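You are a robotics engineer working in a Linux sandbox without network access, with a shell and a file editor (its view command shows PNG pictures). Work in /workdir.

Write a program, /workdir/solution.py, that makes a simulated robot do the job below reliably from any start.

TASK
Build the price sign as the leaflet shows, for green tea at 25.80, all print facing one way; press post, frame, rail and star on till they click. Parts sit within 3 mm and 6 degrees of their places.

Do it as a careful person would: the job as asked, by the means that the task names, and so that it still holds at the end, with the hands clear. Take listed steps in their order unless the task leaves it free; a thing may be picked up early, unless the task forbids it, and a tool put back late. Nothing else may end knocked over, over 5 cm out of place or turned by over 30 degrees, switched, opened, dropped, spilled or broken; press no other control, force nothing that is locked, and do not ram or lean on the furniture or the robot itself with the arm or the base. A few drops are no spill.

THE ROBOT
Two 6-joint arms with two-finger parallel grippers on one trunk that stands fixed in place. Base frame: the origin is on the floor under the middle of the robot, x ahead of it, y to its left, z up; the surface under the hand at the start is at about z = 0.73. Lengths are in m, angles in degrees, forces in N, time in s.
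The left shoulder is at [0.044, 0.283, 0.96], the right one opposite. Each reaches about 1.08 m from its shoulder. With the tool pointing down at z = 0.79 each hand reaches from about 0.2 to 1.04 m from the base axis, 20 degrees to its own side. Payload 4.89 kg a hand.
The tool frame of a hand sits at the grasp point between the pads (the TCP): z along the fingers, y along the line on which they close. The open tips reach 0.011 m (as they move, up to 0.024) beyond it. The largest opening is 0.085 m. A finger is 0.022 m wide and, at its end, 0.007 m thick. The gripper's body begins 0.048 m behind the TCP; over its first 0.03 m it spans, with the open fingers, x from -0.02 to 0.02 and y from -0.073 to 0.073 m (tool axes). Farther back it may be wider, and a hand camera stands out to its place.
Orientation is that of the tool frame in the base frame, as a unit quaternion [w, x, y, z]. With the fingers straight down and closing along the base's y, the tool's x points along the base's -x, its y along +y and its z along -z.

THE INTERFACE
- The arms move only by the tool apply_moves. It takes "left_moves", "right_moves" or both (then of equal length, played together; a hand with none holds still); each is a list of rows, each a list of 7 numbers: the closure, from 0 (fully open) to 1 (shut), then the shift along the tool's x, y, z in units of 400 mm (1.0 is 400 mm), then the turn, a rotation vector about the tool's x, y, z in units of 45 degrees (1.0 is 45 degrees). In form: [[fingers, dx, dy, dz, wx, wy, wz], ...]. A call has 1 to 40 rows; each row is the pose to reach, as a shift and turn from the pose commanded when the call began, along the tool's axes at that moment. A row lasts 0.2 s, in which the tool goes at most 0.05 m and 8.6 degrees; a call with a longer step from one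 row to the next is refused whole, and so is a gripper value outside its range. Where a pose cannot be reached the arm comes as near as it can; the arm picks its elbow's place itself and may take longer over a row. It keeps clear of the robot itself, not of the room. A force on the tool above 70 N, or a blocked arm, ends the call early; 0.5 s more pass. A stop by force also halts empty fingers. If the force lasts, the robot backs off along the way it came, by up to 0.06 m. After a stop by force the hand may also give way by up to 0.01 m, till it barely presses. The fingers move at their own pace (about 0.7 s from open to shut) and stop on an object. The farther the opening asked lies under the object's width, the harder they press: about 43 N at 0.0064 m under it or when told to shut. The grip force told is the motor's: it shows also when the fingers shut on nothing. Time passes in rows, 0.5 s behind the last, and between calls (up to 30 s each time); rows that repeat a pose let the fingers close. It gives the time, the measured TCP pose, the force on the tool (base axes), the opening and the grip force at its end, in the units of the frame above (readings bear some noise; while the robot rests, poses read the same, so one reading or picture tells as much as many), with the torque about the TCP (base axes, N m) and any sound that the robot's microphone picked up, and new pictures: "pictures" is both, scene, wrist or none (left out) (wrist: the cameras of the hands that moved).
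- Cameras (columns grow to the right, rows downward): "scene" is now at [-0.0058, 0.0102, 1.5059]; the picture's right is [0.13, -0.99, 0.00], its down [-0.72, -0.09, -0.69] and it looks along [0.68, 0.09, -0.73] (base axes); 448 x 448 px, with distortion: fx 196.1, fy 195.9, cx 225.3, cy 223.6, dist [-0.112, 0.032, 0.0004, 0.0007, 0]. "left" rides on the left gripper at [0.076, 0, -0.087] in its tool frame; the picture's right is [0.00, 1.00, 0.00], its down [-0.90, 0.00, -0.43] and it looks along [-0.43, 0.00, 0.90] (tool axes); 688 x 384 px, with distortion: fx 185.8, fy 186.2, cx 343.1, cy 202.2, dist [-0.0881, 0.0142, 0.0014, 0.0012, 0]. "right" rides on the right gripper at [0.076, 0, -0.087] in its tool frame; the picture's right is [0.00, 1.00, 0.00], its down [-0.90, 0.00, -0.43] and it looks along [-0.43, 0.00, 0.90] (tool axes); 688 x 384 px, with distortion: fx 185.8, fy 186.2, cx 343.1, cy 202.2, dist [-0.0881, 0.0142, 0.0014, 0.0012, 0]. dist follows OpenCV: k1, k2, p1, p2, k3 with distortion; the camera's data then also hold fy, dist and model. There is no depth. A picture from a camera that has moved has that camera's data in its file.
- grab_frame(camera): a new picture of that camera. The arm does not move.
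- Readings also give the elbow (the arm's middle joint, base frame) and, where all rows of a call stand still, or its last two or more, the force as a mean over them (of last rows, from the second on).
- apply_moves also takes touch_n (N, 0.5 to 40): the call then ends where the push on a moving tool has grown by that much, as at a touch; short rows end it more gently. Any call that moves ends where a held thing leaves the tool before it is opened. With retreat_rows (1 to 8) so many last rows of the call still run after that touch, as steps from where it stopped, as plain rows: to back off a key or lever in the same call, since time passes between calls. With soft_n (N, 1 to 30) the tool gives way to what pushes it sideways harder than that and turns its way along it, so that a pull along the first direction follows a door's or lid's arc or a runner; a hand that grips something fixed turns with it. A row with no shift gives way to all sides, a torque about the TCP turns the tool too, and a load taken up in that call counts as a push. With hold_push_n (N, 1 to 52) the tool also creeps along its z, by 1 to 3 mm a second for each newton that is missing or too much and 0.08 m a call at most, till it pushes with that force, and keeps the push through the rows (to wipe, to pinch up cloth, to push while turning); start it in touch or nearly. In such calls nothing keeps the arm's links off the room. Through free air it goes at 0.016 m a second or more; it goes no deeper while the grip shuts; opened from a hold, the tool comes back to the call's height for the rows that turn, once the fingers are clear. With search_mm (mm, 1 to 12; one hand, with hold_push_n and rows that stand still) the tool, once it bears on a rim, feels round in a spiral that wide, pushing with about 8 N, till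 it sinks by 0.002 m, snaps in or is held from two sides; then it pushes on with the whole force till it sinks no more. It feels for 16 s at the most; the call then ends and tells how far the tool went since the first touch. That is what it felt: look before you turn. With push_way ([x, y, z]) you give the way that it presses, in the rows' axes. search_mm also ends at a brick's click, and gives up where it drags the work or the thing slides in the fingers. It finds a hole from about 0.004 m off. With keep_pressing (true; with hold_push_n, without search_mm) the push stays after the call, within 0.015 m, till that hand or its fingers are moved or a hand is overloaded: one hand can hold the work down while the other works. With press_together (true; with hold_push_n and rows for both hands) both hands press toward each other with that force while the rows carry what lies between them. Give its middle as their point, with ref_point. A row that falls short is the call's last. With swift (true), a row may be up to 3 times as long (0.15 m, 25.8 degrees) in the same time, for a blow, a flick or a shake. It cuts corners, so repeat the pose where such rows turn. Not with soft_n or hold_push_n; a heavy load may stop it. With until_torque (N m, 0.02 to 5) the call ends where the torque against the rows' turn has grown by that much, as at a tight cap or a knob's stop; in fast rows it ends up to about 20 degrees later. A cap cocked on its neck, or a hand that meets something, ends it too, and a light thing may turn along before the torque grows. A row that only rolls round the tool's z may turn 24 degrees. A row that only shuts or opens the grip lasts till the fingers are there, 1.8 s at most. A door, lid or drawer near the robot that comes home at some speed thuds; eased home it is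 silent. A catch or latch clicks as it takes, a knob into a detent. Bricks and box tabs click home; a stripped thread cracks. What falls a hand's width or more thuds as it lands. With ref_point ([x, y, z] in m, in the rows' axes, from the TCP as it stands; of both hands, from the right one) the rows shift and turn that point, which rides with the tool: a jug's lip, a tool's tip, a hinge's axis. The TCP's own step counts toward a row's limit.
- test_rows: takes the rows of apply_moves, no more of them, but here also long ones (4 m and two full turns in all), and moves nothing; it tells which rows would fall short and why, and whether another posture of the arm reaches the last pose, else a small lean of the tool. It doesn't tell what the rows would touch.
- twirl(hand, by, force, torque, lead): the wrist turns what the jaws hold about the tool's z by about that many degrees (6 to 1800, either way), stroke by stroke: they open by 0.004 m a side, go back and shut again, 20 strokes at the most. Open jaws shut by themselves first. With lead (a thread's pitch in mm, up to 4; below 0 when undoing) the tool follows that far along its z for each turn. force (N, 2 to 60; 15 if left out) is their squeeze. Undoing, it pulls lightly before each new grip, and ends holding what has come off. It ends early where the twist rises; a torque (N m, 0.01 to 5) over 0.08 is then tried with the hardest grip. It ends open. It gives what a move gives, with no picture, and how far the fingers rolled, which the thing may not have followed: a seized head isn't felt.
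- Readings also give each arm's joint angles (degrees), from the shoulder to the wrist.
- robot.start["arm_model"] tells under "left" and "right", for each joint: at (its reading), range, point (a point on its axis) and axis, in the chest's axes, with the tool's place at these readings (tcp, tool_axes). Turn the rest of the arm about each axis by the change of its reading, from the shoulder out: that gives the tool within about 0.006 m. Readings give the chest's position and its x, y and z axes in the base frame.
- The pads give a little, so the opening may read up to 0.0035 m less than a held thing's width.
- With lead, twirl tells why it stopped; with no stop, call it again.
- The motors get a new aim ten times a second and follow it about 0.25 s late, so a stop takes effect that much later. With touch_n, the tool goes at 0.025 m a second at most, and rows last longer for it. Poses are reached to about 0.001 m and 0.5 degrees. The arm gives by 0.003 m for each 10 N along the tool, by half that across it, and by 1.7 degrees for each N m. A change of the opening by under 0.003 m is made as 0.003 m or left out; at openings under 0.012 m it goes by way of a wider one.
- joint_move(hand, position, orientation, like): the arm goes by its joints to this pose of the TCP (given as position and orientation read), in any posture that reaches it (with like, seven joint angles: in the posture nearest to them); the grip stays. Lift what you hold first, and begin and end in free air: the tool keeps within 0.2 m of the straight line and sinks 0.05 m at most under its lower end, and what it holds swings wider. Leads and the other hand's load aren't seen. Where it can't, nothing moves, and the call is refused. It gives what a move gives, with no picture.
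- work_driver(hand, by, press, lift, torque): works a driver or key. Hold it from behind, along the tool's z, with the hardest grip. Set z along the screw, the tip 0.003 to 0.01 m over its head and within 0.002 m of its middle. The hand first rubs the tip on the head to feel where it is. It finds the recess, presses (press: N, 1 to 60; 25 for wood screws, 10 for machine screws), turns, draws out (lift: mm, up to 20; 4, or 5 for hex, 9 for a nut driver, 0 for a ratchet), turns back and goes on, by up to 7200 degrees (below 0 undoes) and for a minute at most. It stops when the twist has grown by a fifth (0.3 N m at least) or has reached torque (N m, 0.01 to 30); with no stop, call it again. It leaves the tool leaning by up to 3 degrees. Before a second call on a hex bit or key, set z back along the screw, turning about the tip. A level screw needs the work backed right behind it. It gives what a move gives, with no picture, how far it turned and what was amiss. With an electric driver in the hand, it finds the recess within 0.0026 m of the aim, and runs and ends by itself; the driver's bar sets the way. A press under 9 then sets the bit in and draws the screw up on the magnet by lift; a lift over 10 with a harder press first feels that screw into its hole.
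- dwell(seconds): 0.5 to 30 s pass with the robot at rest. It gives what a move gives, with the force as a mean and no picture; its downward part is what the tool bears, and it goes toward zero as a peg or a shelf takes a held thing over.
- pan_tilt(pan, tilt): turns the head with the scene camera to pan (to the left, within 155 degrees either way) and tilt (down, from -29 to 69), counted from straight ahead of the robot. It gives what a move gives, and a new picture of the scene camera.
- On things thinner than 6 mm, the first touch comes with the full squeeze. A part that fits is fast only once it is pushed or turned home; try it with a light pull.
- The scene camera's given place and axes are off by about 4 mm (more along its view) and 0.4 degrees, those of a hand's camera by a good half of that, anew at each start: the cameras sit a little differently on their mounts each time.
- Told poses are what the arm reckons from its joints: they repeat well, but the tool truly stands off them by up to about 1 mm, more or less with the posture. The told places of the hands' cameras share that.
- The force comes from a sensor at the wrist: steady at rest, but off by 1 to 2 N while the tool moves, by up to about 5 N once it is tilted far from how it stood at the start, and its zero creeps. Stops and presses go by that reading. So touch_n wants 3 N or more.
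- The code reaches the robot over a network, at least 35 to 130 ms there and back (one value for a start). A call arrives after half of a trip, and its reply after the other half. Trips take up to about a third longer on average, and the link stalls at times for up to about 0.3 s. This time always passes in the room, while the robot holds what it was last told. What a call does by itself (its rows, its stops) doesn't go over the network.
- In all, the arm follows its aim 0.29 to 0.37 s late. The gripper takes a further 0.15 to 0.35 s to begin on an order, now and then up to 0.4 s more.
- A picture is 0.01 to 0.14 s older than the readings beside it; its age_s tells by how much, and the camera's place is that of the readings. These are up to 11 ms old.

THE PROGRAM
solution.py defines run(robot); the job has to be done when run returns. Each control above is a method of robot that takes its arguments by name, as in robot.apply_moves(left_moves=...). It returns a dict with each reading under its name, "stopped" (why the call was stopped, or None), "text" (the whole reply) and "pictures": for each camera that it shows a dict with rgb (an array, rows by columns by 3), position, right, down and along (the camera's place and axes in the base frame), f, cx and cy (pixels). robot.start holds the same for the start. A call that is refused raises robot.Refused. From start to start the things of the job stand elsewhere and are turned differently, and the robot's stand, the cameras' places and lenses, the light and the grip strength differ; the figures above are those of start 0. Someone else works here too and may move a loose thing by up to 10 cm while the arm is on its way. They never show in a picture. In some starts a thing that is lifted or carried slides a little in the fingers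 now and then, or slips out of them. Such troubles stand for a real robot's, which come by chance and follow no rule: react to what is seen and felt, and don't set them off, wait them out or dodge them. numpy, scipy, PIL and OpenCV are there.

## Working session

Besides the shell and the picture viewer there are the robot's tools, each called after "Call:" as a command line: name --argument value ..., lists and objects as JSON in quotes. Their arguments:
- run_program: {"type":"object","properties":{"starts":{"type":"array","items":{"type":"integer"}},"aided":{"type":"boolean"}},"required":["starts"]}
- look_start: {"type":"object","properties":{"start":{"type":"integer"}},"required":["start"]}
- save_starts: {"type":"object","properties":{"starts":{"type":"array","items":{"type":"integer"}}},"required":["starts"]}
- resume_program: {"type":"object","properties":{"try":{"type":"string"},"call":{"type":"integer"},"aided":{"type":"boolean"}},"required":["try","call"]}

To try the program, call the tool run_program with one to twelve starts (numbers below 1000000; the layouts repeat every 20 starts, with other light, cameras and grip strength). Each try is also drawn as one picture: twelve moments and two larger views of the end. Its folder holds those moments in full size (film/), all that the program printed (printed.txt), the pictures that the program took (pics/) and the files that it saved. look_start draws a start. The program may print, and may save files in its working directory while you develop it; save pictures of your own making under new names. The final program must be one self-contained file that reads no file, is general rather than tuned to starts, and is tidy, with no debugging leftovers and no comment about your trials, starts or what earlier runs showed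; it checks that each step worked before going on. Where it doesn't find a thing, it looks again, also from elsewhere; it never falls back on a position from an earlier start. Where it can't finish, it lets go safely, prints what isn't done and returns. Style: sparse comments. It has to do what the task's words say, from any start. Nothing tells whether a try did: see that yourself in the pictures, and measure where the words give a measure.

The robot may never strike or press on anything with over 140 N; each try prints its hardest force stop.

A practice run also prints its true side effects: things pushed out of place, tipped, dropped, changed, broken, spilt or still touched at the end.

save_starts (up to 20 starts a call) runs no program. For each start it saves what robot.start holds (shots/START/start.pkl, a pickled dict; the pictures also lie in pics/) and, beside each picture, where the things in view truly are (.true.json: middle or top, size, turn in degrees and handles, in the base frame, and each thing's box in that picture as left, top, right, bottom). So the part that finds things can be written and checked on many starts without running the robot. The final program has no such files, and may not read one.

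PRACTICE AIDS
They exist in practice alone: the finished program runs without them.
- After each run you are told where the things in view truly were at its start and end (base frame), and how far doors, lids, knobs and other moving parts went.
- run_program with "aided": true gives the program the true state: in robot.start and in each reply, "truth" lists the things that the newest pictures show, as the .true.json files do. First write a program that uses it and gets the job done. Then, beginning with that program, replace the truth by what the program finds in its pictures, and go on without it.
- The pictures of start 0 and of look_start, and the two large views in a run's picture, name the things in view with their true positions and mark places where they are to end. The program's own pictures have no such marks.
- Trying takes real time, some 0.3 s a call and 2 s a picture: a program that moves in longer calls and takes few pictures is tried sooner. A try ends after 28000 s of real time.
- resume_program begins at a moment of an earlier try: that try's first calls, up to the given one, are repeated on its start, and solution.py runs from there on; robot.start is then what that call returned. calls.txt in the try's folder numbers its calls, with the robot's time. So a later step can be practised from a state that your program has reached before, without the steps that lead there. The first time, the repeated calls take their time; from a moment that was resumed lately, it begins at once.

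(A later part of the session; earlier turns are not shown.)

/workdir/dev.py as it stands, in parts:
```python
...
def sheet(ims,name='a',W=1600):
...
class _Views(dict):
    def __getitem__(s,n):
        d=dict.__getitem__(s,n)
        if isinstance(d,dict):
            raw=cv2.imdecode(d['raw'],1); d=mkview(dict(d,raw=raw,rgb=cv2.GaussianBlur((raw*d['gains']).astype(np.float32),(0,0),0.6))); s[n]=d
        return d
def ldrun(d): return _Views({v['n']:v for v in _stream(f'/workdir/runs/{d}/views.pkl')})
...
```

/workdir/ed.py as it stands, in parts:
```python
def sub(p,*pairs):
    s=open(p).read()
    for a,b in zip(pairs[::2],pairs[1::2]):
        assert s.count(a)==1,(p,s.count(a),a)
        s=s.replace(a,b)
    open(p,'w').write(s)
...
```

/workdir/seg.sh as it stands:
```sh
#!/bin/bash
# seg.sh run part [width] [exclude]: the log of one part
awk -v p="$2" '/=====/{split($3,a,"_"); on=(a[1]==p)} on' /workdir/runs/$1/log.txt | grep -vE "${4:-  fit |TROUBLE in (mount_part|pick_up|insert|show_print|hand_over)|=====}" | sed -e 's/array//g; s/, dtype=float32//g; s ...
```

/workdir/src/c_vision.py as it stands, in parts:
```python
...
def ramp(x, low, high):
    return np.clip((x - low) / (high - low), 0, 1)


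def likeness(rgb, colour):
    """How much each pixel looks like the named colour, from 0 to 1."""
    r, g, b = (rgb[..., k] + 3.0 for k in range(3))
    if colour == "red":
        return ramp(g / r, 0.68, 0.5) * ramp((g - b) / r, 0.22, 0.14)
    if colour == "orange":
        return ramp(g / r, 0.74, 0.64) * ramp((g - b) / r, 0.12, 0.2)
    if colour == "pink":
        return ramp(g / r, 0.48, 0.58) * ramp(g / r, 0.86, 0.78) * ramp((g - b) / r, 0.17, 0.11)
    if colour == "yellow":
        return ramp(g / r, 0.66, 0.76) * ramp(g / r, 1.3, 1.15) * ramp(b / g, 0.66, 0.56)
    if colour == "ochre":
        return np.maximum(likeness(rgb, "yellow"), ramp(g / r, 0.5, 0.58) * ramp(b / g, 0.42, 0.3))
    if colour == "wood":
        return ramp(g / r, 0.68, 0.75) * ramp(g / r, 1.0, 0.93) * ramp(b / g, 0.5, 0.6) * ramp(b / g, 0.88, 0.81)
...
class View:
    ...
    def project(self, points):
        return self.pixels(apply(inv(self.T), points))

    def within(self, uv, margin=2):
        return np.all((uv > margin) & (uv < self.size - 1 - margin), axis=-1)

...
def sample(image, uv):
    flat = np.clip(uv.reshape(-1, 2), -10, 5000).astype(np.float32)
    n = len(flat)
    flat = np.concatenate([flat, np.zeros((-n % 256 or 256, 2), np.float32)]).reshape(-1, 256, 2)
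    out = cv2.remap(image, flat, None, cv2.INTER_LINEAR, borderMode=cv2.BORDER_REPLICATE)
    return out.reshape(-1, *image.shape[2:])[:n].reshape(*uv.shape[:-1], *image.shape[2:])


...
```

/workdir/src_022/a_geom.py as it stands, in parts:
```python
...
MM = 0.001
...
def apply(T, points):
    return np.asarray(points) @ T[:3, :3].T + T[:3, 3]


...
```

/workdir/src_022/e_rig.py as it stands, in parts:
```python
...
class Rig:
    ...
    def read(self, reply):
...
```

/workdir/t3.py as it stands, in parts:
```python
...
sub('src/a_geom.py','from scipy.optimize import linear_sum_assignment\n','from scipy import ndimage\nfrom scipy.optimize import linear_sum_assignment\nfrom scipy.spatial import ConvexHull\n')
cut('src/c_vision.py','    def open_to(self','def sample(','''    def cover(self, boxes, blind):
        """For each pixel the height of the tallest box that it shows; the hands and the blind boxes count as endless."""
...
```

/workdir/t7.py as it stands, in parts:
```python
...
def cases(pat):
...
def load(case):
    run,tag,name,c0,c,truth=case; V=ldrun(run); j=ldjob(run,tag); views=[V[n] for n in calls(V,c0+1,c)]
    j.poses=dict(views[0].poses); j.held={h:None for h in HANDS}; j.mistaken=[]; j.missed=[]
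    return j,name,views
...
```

```bash
cd /workdir && cat t11.py; sed -n 80,140p dev.py; sed -n 404,412p runs/023_start63/log.txt | cut -c1-200
```

```text
# t11.py glob cases... : silhouettes (green = pixels used, blue = blind) round the true place
__name__='x'; exec(open('t7.py').read())
C=list(cases(sys.argv[1])); ims=[]
for i in map(int,sys.argv[2:]):
    j,name,views=load(C[i]); thing=THINGS[name]; c=j.middle(name); p=np.array(C[i][-1])
    S=Survey(views,c[:2,None]+[-0.18,0.18],j.area,[(THINGS[n],T) for n,T in j.poses.items() if n!=name]); colour=list(thing.colours)[0]
    size=np.linalg.norm(thing.skin-thing.skin.mean(0),axis=1).max()
    blobs=list(S.blobs(colour,1.5*size)); print(i,name,p,[(b.mean(0).round(3),len(b)) for b in blobs])
    shots={id(s[0]):s for s in S.silhouettes(colour,blobs[0])} if blobs else {}
    for v,m in zip(views,S.masks(colour)):
        u=v.project(p[None])[0]; r=int(np.clip(1.6*size/np.linalg.norm(p-v.T[:3,3])*186+12,30,120)); u=np.clip(u,r,v.size-r).astype(int)
        im=(255*(v.raw/255.)**0.7).astype(np.uint8); mk=np.dstack([m[...,0]*255]*3).astype(np.uint8); mk[m[...,1]>=ENDLESS]=mk[m[...,1]>=ENDLESS]*[.5,.5,.5]+[0,0,120]; mk[(m[...,1]>0)&(m[...,1]<ENDLESS),0]|=70
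        if id(v) in shots:
            for x,y in shots[id(v)][3]: mk[y,x]=(0,255,0)
        ims+= [cv2.resize(a[u[1]-r:u[1]+r,u[0]-r:u[0]+r],(190,190),interpolation=cv2.INTER_NEAREST) for a in (im,mk)]
sheet(ims,W=1560)
    vs,ext=pickle.load(open(f,'rb')); return [mkview(d) for d in vs],ext
NAMES={'foot':'sign foot','post':'sign post','frame':'sign frame','rail':'top rail','card':'green tea card','star':'orange star','full rack':'tile rack','tile rack':'tile rack','star rack':'post rack','card rack':'card rack','frame rest':'frame rest',
 '2':'figure two tile','5':'figure five tile','8':'figure eight tile','0':'figure zero tile','3':'figure three tile','6':'figure six tile','9':'figure nine tile','.':'point tile','yuan':'white currency tile'}
def centre(name,T):
    b=THINGS[name].solid; lo,hi=(b.c-b.h).min(0),(b.c+b.h).max(0); return apply(T,(lo+hi)/2)
def _stream(f):
    with open(f,'rb') as h:
        while True:
            try: yield pickle.load(h)
            except EOFError: return
class _Views(dict):
    def __getitem__(s,n):
        d=dict.__getitem__(s,n)
        if isinstance(d,dict):
            raw=cv2.imdecode(d['raw'],1); d=mkview(dict(d,raw=raw,rgb=cv2.GaussianBlur((raw*d['gains']).astype(np.float32),(0,0),0.6))); s[n]=d
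        return d
def ldrun(d): return _Views({v['n']:v for v in _stream(f'/workdir/runs/{d}/views.pkl')})
def ldfits(d): return list(_stream(f'/workdir/runs/{d}/fits.pkl'))
def ldjob(d,tag,start=None):
    class R: pass
    R.start=pickle.load(open(f'/workdir/shots/{int(d.split("start")[1])%20}/start.pkl','rb'))
    j=Job(R); _,_,st=pickle.load(open(f'/workdir/runs/{d}/state_{tag}.pkl','rb')); room=st.pop('room'); vars(j).update(st); vars(j.room).update(room); return j
def six(T): return np.round(untwist(T)*np.r_[[1e3]*3,[57.3]*3],2)
def showfit(run,ns,sc=3,name='a',pad=25,which=-1):
    V=ldrun(run); F=ldfits(run); ims=[]
    for n in ns:
        fs=[f for f in F if any(i[0]==n for i in f)]
        v=V[n]
        ims.append(draw(v,[(THINGS[nm].shape,v.T@C) for k,nm,_,C in fs[which] if k==n],sc,'auto',pad=pad) if fs else draw(v,[],1))
    sheet(ims,name)
[495] DELIBERATE DROP star [0.54 0.02 0.95]
[496] TRUTH moved orange star [0.541, 0.022, 0.982] -153.0 -> [0.553, -0.067, 0.737] 173.0 93
[496]    reply {} None [] {'heard': 'thud'}
[498] TROUBLE in travel the star has left the right hand
[498] TROUBLE in insert the star has left the right hand
[498] TROUBLE in mount_part the star has left the right hand
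[511] search star [ 0.3   0.27  0.27  0.27  0.22  0.3   0.23  0.23  0.77  0.21  0.22  0.1   0.05 -0.05] None
[522] search star [0.28 0.27 0.28 0.25 0.21 0.18 0.17 0.17 0.21 0.51 0.11 0.13 0.1  0.07] None
[536] search star [ 0.28  0.27  0.25  0.2   0.19  0.14  0.15  0.15 -0.22 -0.22 -0.33 -0.38 -0.43 -0.48] None
```

```bash
cd /workdir && python3 -c "
__name__='x'; exec(open('t7.py').read())
for i,c in enumerate(cases('023*')): print(i,c)
"; OMP_NUM_THREADS=1 python3 t11.py '023_start63' 5 6 2>&1 | tail
```

```text
0 ('023_start60', 'frame', 'frame', 117, 127, [0.833, 0.234, 0.786])
1 ('023_start60', 'frame', 'frame', 127, 136, [0.833, 0.234, 0.786])
2 ('023_start60', '.', '.', 278, 290, [0.455, -0.049, 0.741])
3 ('023_start60', 'yuan', 'yuan', 507, 520, [0.409, 0.122, 0.733])
4 ('023_start60', 'card', 'card', 581, 592, [0.541, 0.197, 0.732])
5 ('023_start60', 'card', 'card', 606, 617, [0.541, 0.197, 0.732])
6 ('023_start60', 'rail', 'rail', 680, 692, [0.361, 0.136, 0.742])
7 ('023_start60', 'star', 'star', 748, 758, [0.815, -0.167, 0.773])
8 ('023_start62', 'post', 'post', 109, 120, [0.687, 0.003, 0.74])
9 ('023_start62', '.', '.', 193, 203, [0.596, -0.221, 0.76])
10 ('023_start62', 'yuan', 'yuan', 344, 354, [0.67, -0.248, 0.76])
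11 ('023_start62', 'card', 'card', 428, 441, [0.443, -0.119, 0.732])
12 ('023_start62', 'rail', 'rail', 501, 512, [0.41, 0.3, 0.742])
13 ('023_start62', 'star', 'star', 577, 587, [0.837, -0.275, 0.742])
14 ('023_start63', '.', '.', 145, 157, [0.519, 0.305, 0.733])
15 ('023_start63', 'yuan', 'yuan', 314, 326, [0.74, -0.062, 0.733])
16 ('023_start63', 'card', 'card', 393, 404, [0.714, 0.398, 0.766])
17 ('023_start63', 'rail', 'rail', 442, 454, [0.529, 0.329, 0.743])
18 ('023_start63', 'star', 'star', 498, 511, [0.553, -0.067, 0.737])
19 ('023_start63', 'star', 'star', 511, 522, [0.553, -0.067, 0.737])
20 ('023_start67', '.', '.', 144, 154, [0.568, -0.187, 0.76])
21 ('023_start67', 'yuan', 'yuan', 294, 304, [0.606, -0.091, 0.75])
22 ('023_start67', 'card', 'card', 385, 396, [0.543, 0.212, 0.751])
23 ('023_start67', 'rail', 'rail', 458, 468, [0.531, 0.196, 0.742])
24 ('023_start67', 'star', 'star', 523, 535, [0.732, 0.117, 0.735])
25 ('023_start69', '.', '.', 276, 286, [0.408, -0.122, 0.733])
26 ('023_start69', '._3', '.', 350, 361, [0.408, -0.122, 0.733])
27 ('023_start69', 'yuan', 'yuan', 535, 545, [0.42, -0.131, 0.747])
28 ('023_start69', 'card', 'card', 622, 634, [0.48, 0.124, 0.742])
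29 ('023_start69', 'card', 'card', 639, 648, [0.48, 0.124, 0.742])
30 ('023_start69', 'card_1', 'card', 652, 661, [0.48, 0.124, 0.742])
31 ('023_start69', 'rail', 'rail', 731, 741, [0.402, 0.105, 0.746])
32 ('023_start69', 'star', 'star', 796, 807, [0.271, -0.056, 0.757])
33 ('023_start74', '.', '.', 148, 158, [0.531, -0.088, 0.733])
34 ('023_start74', 'yuan', 'yuan', 326, 338, [0.473, -0.01, 0.759])
35 ('023_start74', 'yuan', 'yuan', 338, 348, [0.473, -0.01, 0.759])
36 ('023_start74', 'card', 'card', 558, 568, [0.536, 0.061, 0.743])
37 ('023_start74', 'rail', 'rail', 627, 639, [0.437, 0.132, 0.742])
38 ('023_start74', 'star', 'star', 700, 712, [0.344, -0.142, 0.757])
5 star [ 0.553 -0.067  0.737] [(array([ 0.56 , -0.057,  0.735]), 243)]
Traceback (most recent call last):
  File "/workdir/t11.py", line 5, in <module>
    j,name,views=load(C[i]); thing=THINGS[name]; c=j.middle(name); p=np.array(C[i][-1])
                      ~^^^
IndexError: list index out of range
```

```bash
cd /workdir && OMP_NUM_THREADS=1 python3 t11.py '023*' 18 19 13 24 32 38 2>&1 | tail
```

```text
18 star [ 0.553 -0.067  0.737] [(array([ 0.561, -0.058,  0.736]), 217), (array([ 0.582, -0.075,  0.831]), 42)]
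19 star [ 0.553 -0.067  0.737] [(array([ 0.56 , -0.057,  0.735]), 243)]
13 star [ 0.837 -0.275  0.742] [(array([ 0.835, -0.276,  0.747]), 891)]
24 star [0.732 0.117 0.735] [(array([0.73 , 0.117, 0.74 ]), 1002)]
32 star [ 0.271 -0.056  0.757] [(array([ 0.269, -0.057,  0.759]), 684)]
38 star [ 0.344 -0.142  0.757] [(array([ 0.34 , -0.142,  0.761]), 1265), (array([ 0.373, -0.132,  0.779]), 11)]
```

View /workdir/v/a.png

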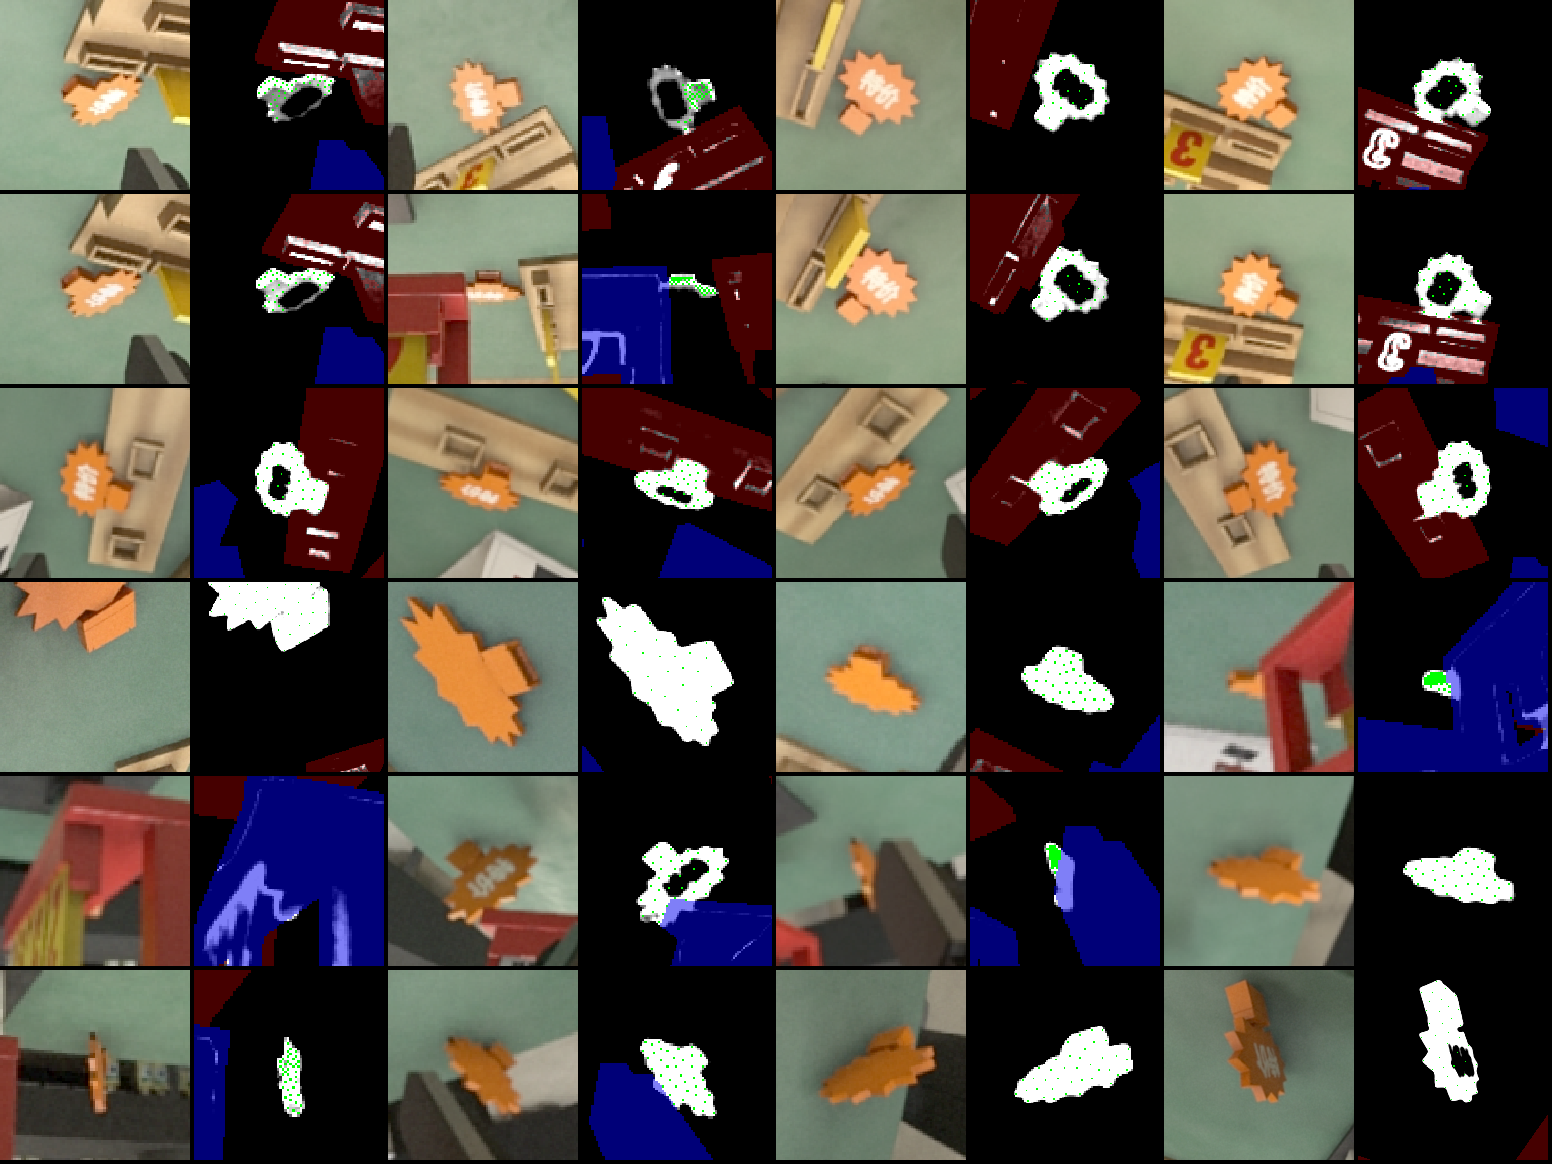

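```bash
cd /workdir && cat > /tmp/s1.py <<'E'
__name__='x'; exec(open('t7.py').read())
C=list(cases('023*'))
for i in (18,19,13,24,32,38):
    j,name,views=load(C[i]); p=np.array(C[i][-1])
    for v in views:
        u=v.project(p[None])[0]; r=int(0.035/np.linalg.norm(p-v.T[:3,3])*186); 
        if not v.within(u,r): continue
        u=u.astype(int); a=v.rgb[u[1]-r:u[1]+r,u[0]-r:u[0]+r].reshape(-1,3)+3
        m=(a[:,1]/a[:,0]<0.78)&((a[:,1]-a[:,2])/a[:,0]>0.1)
        s=np.median(a[m],0) if m.sum()>20 else np.ones(3)
        rk=apply(j.poses['tile rack'],np.c_[np.linspace(-130,130,30),np.full(30,0),np.full(30,8)]*MM); uv=v.project(rk); ok=v.within(uv)
        w=np.percentile(sample(v.rgb,uv[ok])+3,70,axis=0) if ok.sum()>5 else np.ones(3)
        print(i,v.hand,'star',s.round(),'g/r %.2f b/g %.2f'%(s[1]/s[0],s[2]/s[1]),'wood',w.round(),'g/r %.2f b/g %.2f'%(w[1]/w[0],w[2]/w[1]), 'raw max',v.raw[u[1]-r:u[1]+r,u[0]-r:u[0]+r].max((0,1)), v.gains.round(2))
E
OMP_NUM_THREADS=1 python3 /tmp/s1.py
```

```text
18 left star [180. 127.  68.] g/r 0.70 b/g 0.53 wood [133. 107.  72.] g/r 0.81 b/g 0.67 raw max [255 255 252] [0.76 0.78 0.78]
18 left star [188. 129.  79.] g/r 0.69 b/g 0.61 wood [153. 127.  85.] g/r 0.83 b/g 0.67 raw max [255 253 246] [0.76 0.78 0.78]
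18 right star [177. 107.  67.] g/r 0.61 b/g 0.63 wood [130. 106.  78.] g/r 0.81 b/g 0.74 raw max [255 235 205] [0.72 0.76 0.81]
18 right star [178. 113.  58.] g/r 0.64 b/g 0.52 wood [137. 110.  73.] g/r 0.80 b/g 0.67 raw max [255 255 232] [0.72 0.76 0.81]
19 left star [168. 114.  62.] g/r 0.68 b/g 0.54 wood [139. 117.  82.] g/r 0.84 b/g 0.70 raw max [255 242 235] [0.76 0.78 0.78]
19 left star [100.  63.  38.] g/r 0.63 b/g 0.60 wood [146. 121.  83.] g/r 0.82 b/g 0.68 raw max [255 247 227] [0.76 0.78 0.79]
19 right star [182. 116.  73.] g/r 0.64 b/g 0.63 wood [126. 105.  78.] g/r 0.83 b/g 0.74 raw max [255 246 221] [0.72 0.76 0.81]
19 right star [174. 109.  55.] g/r 0.63 b/g 0.50 wood [141. 113.  78.] g/r 0.80 b/g 0.69 raw max [255 255 231] [0.72 0.76 0.81]
13 right star [198. 101.  36.] g/r 0.51 b/g 0.35 wood [90. 69. 38.] g/r 0.77 b/g 0.55 raw max [252 214 185] [0.95 0.95 0.95]
13 right star [147.  97.  42.] g/r 0.66 b/g 0.43 wood [127. 102.  74.] g/r 0.80 b/g 0.73 raw max [254 215 186] [0.96 0.95 0.95]
13 right star [162.  99.  41.] g/r 0.61 b/g 0.41 wood [130. 104.  76.] g/r 0.80 b/g 0.74 raw max [254 212 180] [0.95 0.95 0.95]
13 right star [191.  97.  36.] g/r 0.51 b/g 0.37 wood [140. 113.  79.] g/r 0.81 b/g 0.70 raw max [248 208 175] [0.95 0.95 0.95]
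24 right star [209. 102.  31.] g/r 0.49 b/g 0.30 wood [93. 73. 45.] g/r 0.78 b/g 0.61 raw max [234 120  95] [0.92 0.89 0.82]
24 right star [232. 122.  32.] g/r 0.52 b/g 0.26 wood [150. 122.  91.] g/r 0.81 b/g 0.75 raw max [255 145 110] [0.92 0.89 0.82]
24 right star [142.  76.  41.] g/r 0.54 b/g 0.54 wood [141. 111.  75.] g/r 0.79 b/g 0.67 raw max [244 133 101] [0.92 0.89 0.82]
32 left star [93. 44. 20.] g/r 0.47 b/g 0.45 wood [83. 60. 33.] g/r 0.72 b/g 0.55 raw max [187 103  50] [0.9  0.85 0.84]
32 left star [96. 51. 15.] g/r 0.54 b/g 0.29 wood [100.  41.  32.] g/r 0.41 b/g 0.77 raw max [210 167 127] [0.9  0.85 0.84]
32 right star [101.  59.  24.] g/r 0.58 b/g 0.41 wood [121.  96.  66.] g/r 0.80 b/g 0.68 raw max [209 138  92] [0.83 0.81 0.79]
32 right star [137.  65.  15.] g/r 0.47 b/g 0.23 wood [152. 125.  91.] g/r 0.82 b/g 0.73 raw max [246 146  97] [0.82 0.81 0.79]
38 left star [100.  60.  29.] g/r 0.60 b/g 0.48 wood [153. 127.  92.] g/r 0.83 b/g 0.72 raw max [216 143 104] [0.9  0.89 0.91]
38 right star [129.  63.  15.] g/r 0.49 b/g 0.23 wood [107.  84.  60.] g/r 0.79 b/g 0.71 raw max [205 142 123] [0.95 0.93 0.93]
38 right star [125.  58.  11.] g/r 0.46 b/g 0.18 wood [127.  99.  68.] g/r 0.78 b/g 0.69 raw max [198 105  76] [0.95 0.93 0.93]
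38 right star [78. 41. 16.] g/r 0.52 b/g 0.39 wood [115.  90.  59.] g/r 0.79 b/g 0.65 raw max [169 104  85] [0.95 0.93 0.93]
```

```bash
cd /workdir && cp -r src src_023 && python3 - <<'E'
exec(open('ed.py').read())
sub('src/c_vision.py','return ramp(g / r, 0.74, 0.64) * ramp((g - b) / r, 0.12, 0.2)','return ramp(g / r - 0.06 * ramp(r, 130, 180), 0.74, 0.64) * ramp((g - b) / r, 0.12, 0.2)')
E
cat ed.py; (OMP_NUM_THREADS=1 python3 t7.py '023*' 7 13 18 19 & OMP_NUM_THREADS=1 python3 t7.py '023*' 24 32 38; wait); cat t4.py | head -30
```

```text
def sub(p,*pairs):
    s=open(p).read()
    for a,b in zip(pairs[::2],pairs[1::2]):
        assert s.count(a)==1,(p,s.count(a),a)
        s=s.replace(a,b)
    open(p,'w').write(s)
def cut(p,a,b,new):
    s=open(p).read(); i=s.index(a); k=s.index(b,i) if b else len(s); open(p,'w').write(s[:i]+new+s[k:])
24 023_start67 star 535 4 best 1.14 err 1.7  1s
7 023_start60 star 758 4 best 1.29 err 2.1  1s
32 023_start69 star 807 4 best 1.15 err 2.4  1s
13 023_start62 star 587 4 best 1.23 err 1.5  1s
38 023_start74 star 712 4 best 1.14 err 1.6  2s
18 023_start63 star 511 4 best 1.17 err 1.3  2s
19 023_start63 star 522 4 best 0.94 err 1.5  1s
# survey regression on recorded views
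exec(open('dev.py').read())
from tab import T as TR
import re
from multiprocessing import Pool
names=["leaflet", "frame", "full rack", "card rack", "rail", "foot", "card", "star", "star rack", "post", "frame rest"]
NAMES['leaflet']='price sign leaflet'
def go(run):
    V=ldrun(run); j=ldjob(run,'post'); j.poses={}; j.slots={}; j.held={h:None for h in HANDS}
    log=open(f'runs/{run}/log.txt').read()
    c=int(re.search(r'\[(\d+)\] search',log).group(1)); views=[V[n] for n in V if V[n].hand!='scene' and dict.__getitem__(V,n).call<=c]
    out=[]; t=time.time()
    for n in names:
        T=j.search(n,views); m=re.search(r'search %s .*truth (\[.*?\]) (\S+)'%n,log)
        tr=TR[int(run.split('start')[1])%20].get(NAMES[n])
        p=np.array(eval(m.group(1))) if m else (np.array(tr['centre']) if tr else None)
        if T is not None: j.poses[n]=T
        s=np.sort(j.scores)[::-1]
        out.append('%s %.2f %s'%(n.replace(' r','R')[:6],s[0],'NONE' if T is None else ('%.0f'%(np.linalg.norm((centre(n,T)-p)[:2])*1e3) if p is not None else '%.0fdeg'%heading(T))))
    return run[-2:].replace('t','')+': '+' | '.join(out)+' %.0fs'%(time.time()-t)
runs=sys.argv[1:] or ['012_start1','012_start9']+[f'013_start{s}' for s in (0,2,3,4,5,6,7,10,12,15,17,18)]
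with Pool(2) as p:
    for r in p.imap(go,runs): print(r,flush=True)
```

```bash
cd /workdir && ./seg.sh 023_start69 card 200 | head -60; cat showplan.py
```

```text
[610] refit card 0.77 [590.6 328.1 766.1] yaw -91.5 lean 0.0 truth [0.59, 0.329, 0.766] -92.0
[613] refit card 0.64 [590.4 328.1 766.2] yaw -91.5 lean 0.0 truth [0.59, 0.329, 0.766] -92.0
[616] took card left cost 0.00 open 24 width 4.0 [-1.   0.  -0.1]
[619] DELIBERATE DROP card [0.48 0.07 0.95]
[620] TRUTH moved green tea card [0.48, 0.071, 0.975] -160.0 -> [0.48, 0.124, 0.742] 178.0 77
[622] TROUBLE in travel the card has left the left hand
[634] search card [ 0.27  0.27  0.13  0.14  0.12  0.12  0.12  0.14  0.98  0.97  0.97  0.96  0.22 -0.15] [480.9 122.3 740. ] yaw -2.0 lean 107.4 truth [0.48, 0.122, 0.74] 178.0
[634] found again card stray [480.9 122.3 740. ] yaw -2.0 lean 107.4 truth [0.48, 0.122, 0.74] 178.0
[639] refit card 0.37 [480.5 121.4 739.6] yaw -1.6 lean 107.1 truth [0.48, 0.122, 0.74] 178.0
[639] print card False [([0., 0.]), ([0., 0.]), ([-0.12, -0.12]), ([-0.12, -0.12])]
[648] search card rack [1.04 1.05 0.36 0.24 0.24 0.27 0.27] [565.4 329.5 762.6] yaw -91.4 lean 0.3 truth [0.565, 0.329, 0.742] -91.0
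[648] search card [0.74 0.74 0.1  0.1  0.1  0.12 0.1  0.09 1.03 1.03 1.03 1.02 0.66 0.58] [481.  121.8 739.6] yaw 177.8 lean 107.1 truth [0.48, 0.122, 0.74] 178.0
[648] found again card stray [481.  121.8 739.6] yaw -2.2 lean 107.1 truth [0.48, 0.122, 0.74] 178.0
[652] refit card 0.42 [480.9 121.2 739.2] yaw -1.9 lean 106.8 truth [0.48, 0.122, 0.74] 178.0
[652] print card False [([0., 0.]), ([0., 0.]), ([-0.12, -0.13]), ([-0.12, -0.13])]
[661] search card [0.72 0.72 0.12 0.11 0.2  0.11 0.11 0.11 0.89 0.88 0.82 0.84 0.55 0.54] [480.8 121.3 742.5] yaw 177.8 lean 111.0 truth [0.48, 0.122, 0.74] 178.0
[661] found again card stray [480.8 121.3 742.5] yaw -2.2 lean 111.0 truth [0.48, 0.122, 0.74] 178.0
[665] refit card 0.40 [480.8 121.2 741.4] yaw -2.0 lean 109.8 truth [0.48, 0.122, 0.74] 178.0
[665] print card False [([0., 0.]), ([0., 0.]), ([-0.12, -0.12]), ([-0.12, -0.12])]
[674] search card [0.8  0.8  0.1  0.21 0.1  0.1  0.1  0.09 1.06 1.07 1.06 1.02 0.91 0.93] [480.7 121.5 741.1] yaw 177.9 lean 109.5 truth [0.48, 0.122, 0.74] 178.0
[674] found again card stray [480.7 121.5 741.1] yaw -2.1 lean 109.5 truth [0.48, 0.122, 0.74] 178.0
[678] refit card 0.37 [480.6 121.3 739.3] yaw -1.6 lean 107.2 truth [0.48, 0.122, 0.74] 178.0
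[678] print card False [([0., 0.]), ([0., 0.]), ([-0.12, -0.12]), ([-0.12, -0.12])]
[687] search card [ 0.75  0.75  0.1   0.1   0.1   0.11  0.1   0.1   1.04  1.03  1.03  1.02 -0.19 -0.25] [481.  121.9 740. ] yaw -2.2 lean 107.1 truth [0.48, 0.122, 0.74] 178.0
[687] found again card stray [481.  121.9 740. ] yaw -2.2 lean 107.1 truth [0.48, 0.122, 0.74] 178.0
[691] refit card 0.40 [481.5 122.2 740.1] yaw -2.0 lean 107.0 truth [0.48, 0.122, 0.74] 178.0
[691] print card False [([0., 0.]), ([0., 0.]), ([-0.12, -0.12]), ([-0.12, -0.12])]
[700] search card [0.7  0.7  0.11 0.11 0.14 0.1  0.1  0.1  0.92 0.91 0.89 0.89 0.64 0.71] [480.6 121.3 742.4] yaw 177.8 lean 111.3 truth [0.48, 0.122, 0.74] 178.0
[700] found again card stray [480.6 121.3 742.4] yaw -2.2 lean 111.3 truth [0.48, 0.122, 0.74] 178.0
[704] refit card 0.41 [481.1 121.3 742. ] yaw -2.0 lean 110.2 truth [0.48, 0.122, 0.74] 178.0
[704] print card False [([0., 0.]), ([0., 0.]), ([-0.12, -0.12]), ([-0.12, -0.12])]
[713] search card [0.8  0.8  0.23 0.1  0.1  0.1  0.13 0.1  1.05 1.06 1.06 1.02 0.95 0.86] [480.6 121.5 741.5] yaw 177.9 lean 70.0 truth [0.48, 0.122, 0.74] 178.0
[713] found again card stray [480.6 121.5 741.5] yaw -2.1 lean 110.0 truth [0.48, 0.122, 0.74] 178.0
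[717] refit card 0.39 [480.3 121.4 739.2] yaw -1.7 lean 107.1 truth [0.48, 0.122, 0.74] 178.0
[717] print card False [([0., 0.]), ([0., 0.]), ([-0.12, -0.12]), ([-0.12, -0.12])]
[717] GAVE UP card no way to take the card
# showplan.py run tag name call_from call_to : views with the part's pose and the planned pinch
exec(open('dev.py').read())
run,tag,name,c0,c1=sys.argv[1:6]
V=ldrun(run); j=ldjob(run,tag); ns=[n for n in V if int(c0)<=(lambda d:d['call'] if isinstance(d,dict) else d.call)(dict.__getitem__(V,n))<=int(c1)]
vs=[V[n] for n in ns]; j.poses=dict(vs[-1].poses); j.held={h:None for h in HANDS}; T=j.poses[name]
step=[s for s in STEPS if s.name==name][0]; targets=[j.poses[step.guides[0]]@p for p in step.places]
p=j.plan(name,targets,step.depth+0.02) or j.plan_any(name,targets,step.depth+0.02)
print(ns,p and (p[0],round(p[1].cost,2),p[1].width,p[2],'tips',apply(p[1].T,[0,0,tip(p[1].width)])*1e3,'axes',p[1].T[:3,:3].T.round(2).tolist()))
sheet([draw(v,[(THINGS[name].shape,T)],int(sys.argv[6]) if len(sys.argv)>6 else 3,'auto',pad=25,boxes=hand_boxes(p[1].width).pick([0,4]).at(T@p[1].T) if p else None) for v in vs])
```

```bash
cd /workdir && OMP_NUM_THREADS=1 python3 showplan.py 023_start69 card card 623 639 2
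```

```text
[174, 175, 176, 177, 178, 179] None
```

View /workdir/v/a.png

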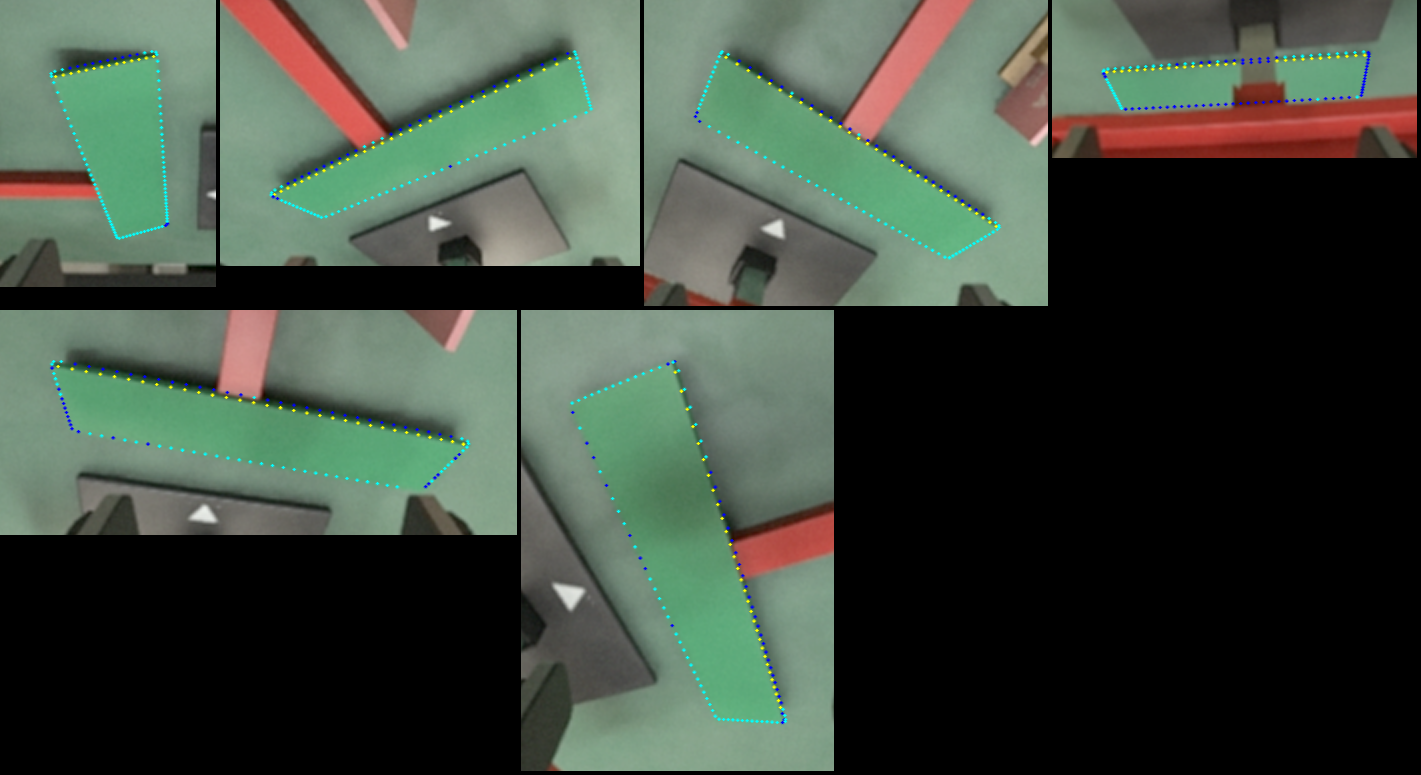

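```bash
cd /workdir && ./seg.sh 023_start74 yuan 170 "  fit |TROUBLE in (insert|show_print|hand_over|pick_up|close_up)|=====|found again|print yuan|search tile" | head -70; OMP_NUM_THREADS=1 python3 showplan.py 023_start74 yuan yuan 339 356 4
```

```text
[315] refit yuan 0.81 [ 674.5 -225.2  791.6] yaw -113.4 lean 0.3 truth [0.675, -0.226, 0.79] -114.0
[318] refit yuan 0.80 [ 675.3 -225.5  790.6] yaw -113.4 lean 0.2 truth [0.675, -0.226, 0.79] -114.0
[321] took yuan right cost 0.40 open 26 width 5.9 [0.  0.5 0.3]
[323] DELIBERATE DROP yuan [ 0.43 -0.02  0.94]
[324] TRUTH moved white currency tile [0.425, -0.023, 0.965] -165.0 -> [0.473, -0.01, 0.759] 105.0 90
[324]    reply {} None [] {'heard': 'thud'}
[326] TROUBLE in travel the yuan has left the right hand
[326] TROUBLE in mount_part the yuan has left the right hand
[338] search yuan [ 0.36  0.27 -1.67 -1.68 -1.7  -1.69 -2.4  -2.41  0.7   0.7   0.72  0.74  0.7   0.75] None
[348] search yuan [ 0.36  0.27 -1.59 -1.57 -1.59 -1.58 -1.57 -1.6   0.57  0.56  0.56  0.55  0.6   0.55] None
[362] search yuan [ 0.38  0.33 -2.3  -2.3  -2.31 -2.31 -2.31 -2.31  0.57  0.56  0.56  0.56  0.6   0.55] [477.  -16.7 784.1] yaw 118.3 lean 97.8 truth [0.473, -0.01, 0.759
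[366] refit yuan 0.31 [477.4 -19.5 784.1] yaw 112.4 lean 95.4 truth [0.473, -0.01, 0.759] 105.0
[369] refit yuan 0.00 [477.4 -19.5 784.1] yaw 112.4 lean 95.4 truth [0.473, -0.01, 0.759] 105.0
[374] TROUBLE in pinch the grip on the yuan missed [(0.0853, 0.0257), (0.0853, 0.0), (0.0853, 0.026)]
[374] TROUBLE in mount_part the grip on the yuan missed
[386] search yuan [ 0.71  0.71 -1.04 -1.07 -1.02 -0.98 -0.99 -1.01  0.66  0.68  0.67  0.6 ] None
[397] search yuan [ 0.64  0.64 -1.51 -1.52 -1.52 -1.54 -1.75 -1.76  0.65  0.67  0.67  0.65  0.69  0.65] None
[411] search yuan [ 0.62  0.62 -2.34 -2.34 -2.35 -2.35 -2.35 -2.35  0.54  0.53  0.54  0.5  -1.85 -1.85] [476.8 -21.6 787.1] yaw 109.3 lean 93.2 truth [0.473, -0.01, 0.759
[415] refit yuan 0.00 [476.8 -21.6 787.1] yaw 109.3 lean 93.2 truth [0.473, -0.01, 0.759] 105.0
[415] TROUBLE in mount_part the yuan is not where it was
[425] search yuan [ 0.72  0.71 -1.96 -1.98 -1.99 -2.   -2.19 -2.28] None
[436] search yuan [ 0.71  0.7  -1.65 -1.66 -1.67 -1.69 -1.7  -1.71  0.6   0.7   0.65  0.67  0.63  0.66] [466.5  -7.7 771.1] yaw 43.2 lean 125.4 truth [0.473, -0.01, 0.759
[440] refit yuan 0.00 [466.5  -7.7 771.1] yaw 43.2 lean 125.4 truth [0.473, -0.01, 0.759] 105.0
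[440] TROUBLE in mount_part the yuan is not where it was
[451] search yuan [0.74 0.82 0.73 0.83 0.78 0.74 0.84 0.76] [367.   19.4 759.3] yaw 39.4 lean 74.6 truth [0.473, -0.01, 0.759] 105.0
[457] refit yuan 0.00 [367.   19.4 759.3] yaw 39.4 lean 74.6 truth [0.473, -0.01, 0.759] 105.0
[457] TROUBLE in mount_part the yuan is not where it was
[467] search yuan [ 0.76  0.53 -1.98 -2.05 -2.   -2.03 -3.21 -3.22] None
[477] search yuan [ 0.72  0.38 -2.18 -2.19 -2.25 -2.25 -2.26 -2.26  0.38  0.37  0.36  0.34  0.51] [478.  -19.4 784.5] yaw 116.0 lean 98.2 truth [0.473, -0.01, 0.759] 105.
[481] refit yuan 0.35 [479.2 -19.  787.1] yaw 118.9 lean 97.7 truth [0.473, -0.01, 0.759] 105.0
[484] refit yuan 0.33 [479.9 -19.7 787.4] yaw 118.5 lean 97.2 truth [0.473, -0.01, 0.759] 105.0
[489] TROUBLE in pinch the grip on the yuan missed [(0.0853, 0.0257), (0.0853, 0.0), (0.0853, 0.026)]
[489] TROUBLE in mount_part the grip on the yuan missed
[501] search yuan [ 0.76  0.76 -1.6  -1.59 -1.74 -1.74 -1.75 -1.61] None
[511] search yuan [ 0.73  0.71 -2.58 -2.59 -2.6  -2.6  -2.87 -2.88] [476.  -19.6 788.4] yaw 104.9 lean 90.7 truth [0.473, -0.01, 0.759] 105.0
[515] refit yuan 0.46 [476.7 -17.9 787.4] yaw 107.8 lean 91.6 truth [0.473, -0.01, 0.759] 105.0
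[519] refit yuan 0.44 [476.4 -18.  787.1] yaw 108.3 lean 91.9 truth [0.473, -0.01, 0.759] 105.0
[524] TROUBLE in pinch the grip on the yuan missed [(0.08, 0.0853), (0.0, 0.0853), (0.0809, 0.0853)]
[524] TROUBLE in mount_part the grip on the yuan missed
[535] search yuan [ 0.7   0.67 -0.81 -0.84 -0.85 -0.86 -0.85 -0.94  0.78  0.71  0.7   0.82  0.76] [468.1  -8.2 774.2] yaw -114.6 lean 70.4 truth [0.473, -0.01, 0.759] 105
[539] refit yuan 0.32 [468.3  -7.6 772.9] yaw -113.3 lean 69.5 truth [0.473, -0.01, 0.759] 105.0
[543] TROUBLE in mount_part the yuan is not where it was
[543] GAVE UP yuan the yuan is not where it was
[95, 96, 97, 98, 99, 100, 101] ('left', 0.4, 0.006, 0.026000000000000002, 'tips', array([-8.,  0., 40.]), 'axes', [[1.0, 0.0, 0.0], [0.0, -1.0, 0.0], [0.0, 0.0, -1.0]])
```

View /workdir/v/a.png

```text
read_image /workdir/v/a.png failed: ret.returncode=1, ret.stderr=b'convert: the picture is 1604x10780 pixels; each side may be at most 4096\n'
```

```bash
cd /workdir && cat > /tmp/s2.py <<'E'
exec(open('dev.py').read())
run='023_start74'; V=ldrun(run); ims=[]
ns=[n for n in V if 327<=(lambda d:d['call'] if isinstance(d,dict) else d.call)(dict.__getitem__(V,n))<=348]
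p=np.array([0.473,-0.01,0.759])
for n in ns:
    v=V[n]; u=v.project(p[None])[0]; r=48; u=np.clip(u,r,v.size-r).astype(int)
    im=(255*(v.raw/255.)**0.7).astype(np.uint8)
    ims.append(cv2.resize(im[u[1]-r:u[1]+r,u[0]-r:u[0]+r],(384,384),interpolation=cv2.INTER_CUBIC))
sheet(ims)
E
OMP_NUM_THREADS=1 python3 /tmp/s2.py
```

```text
(no output)
```

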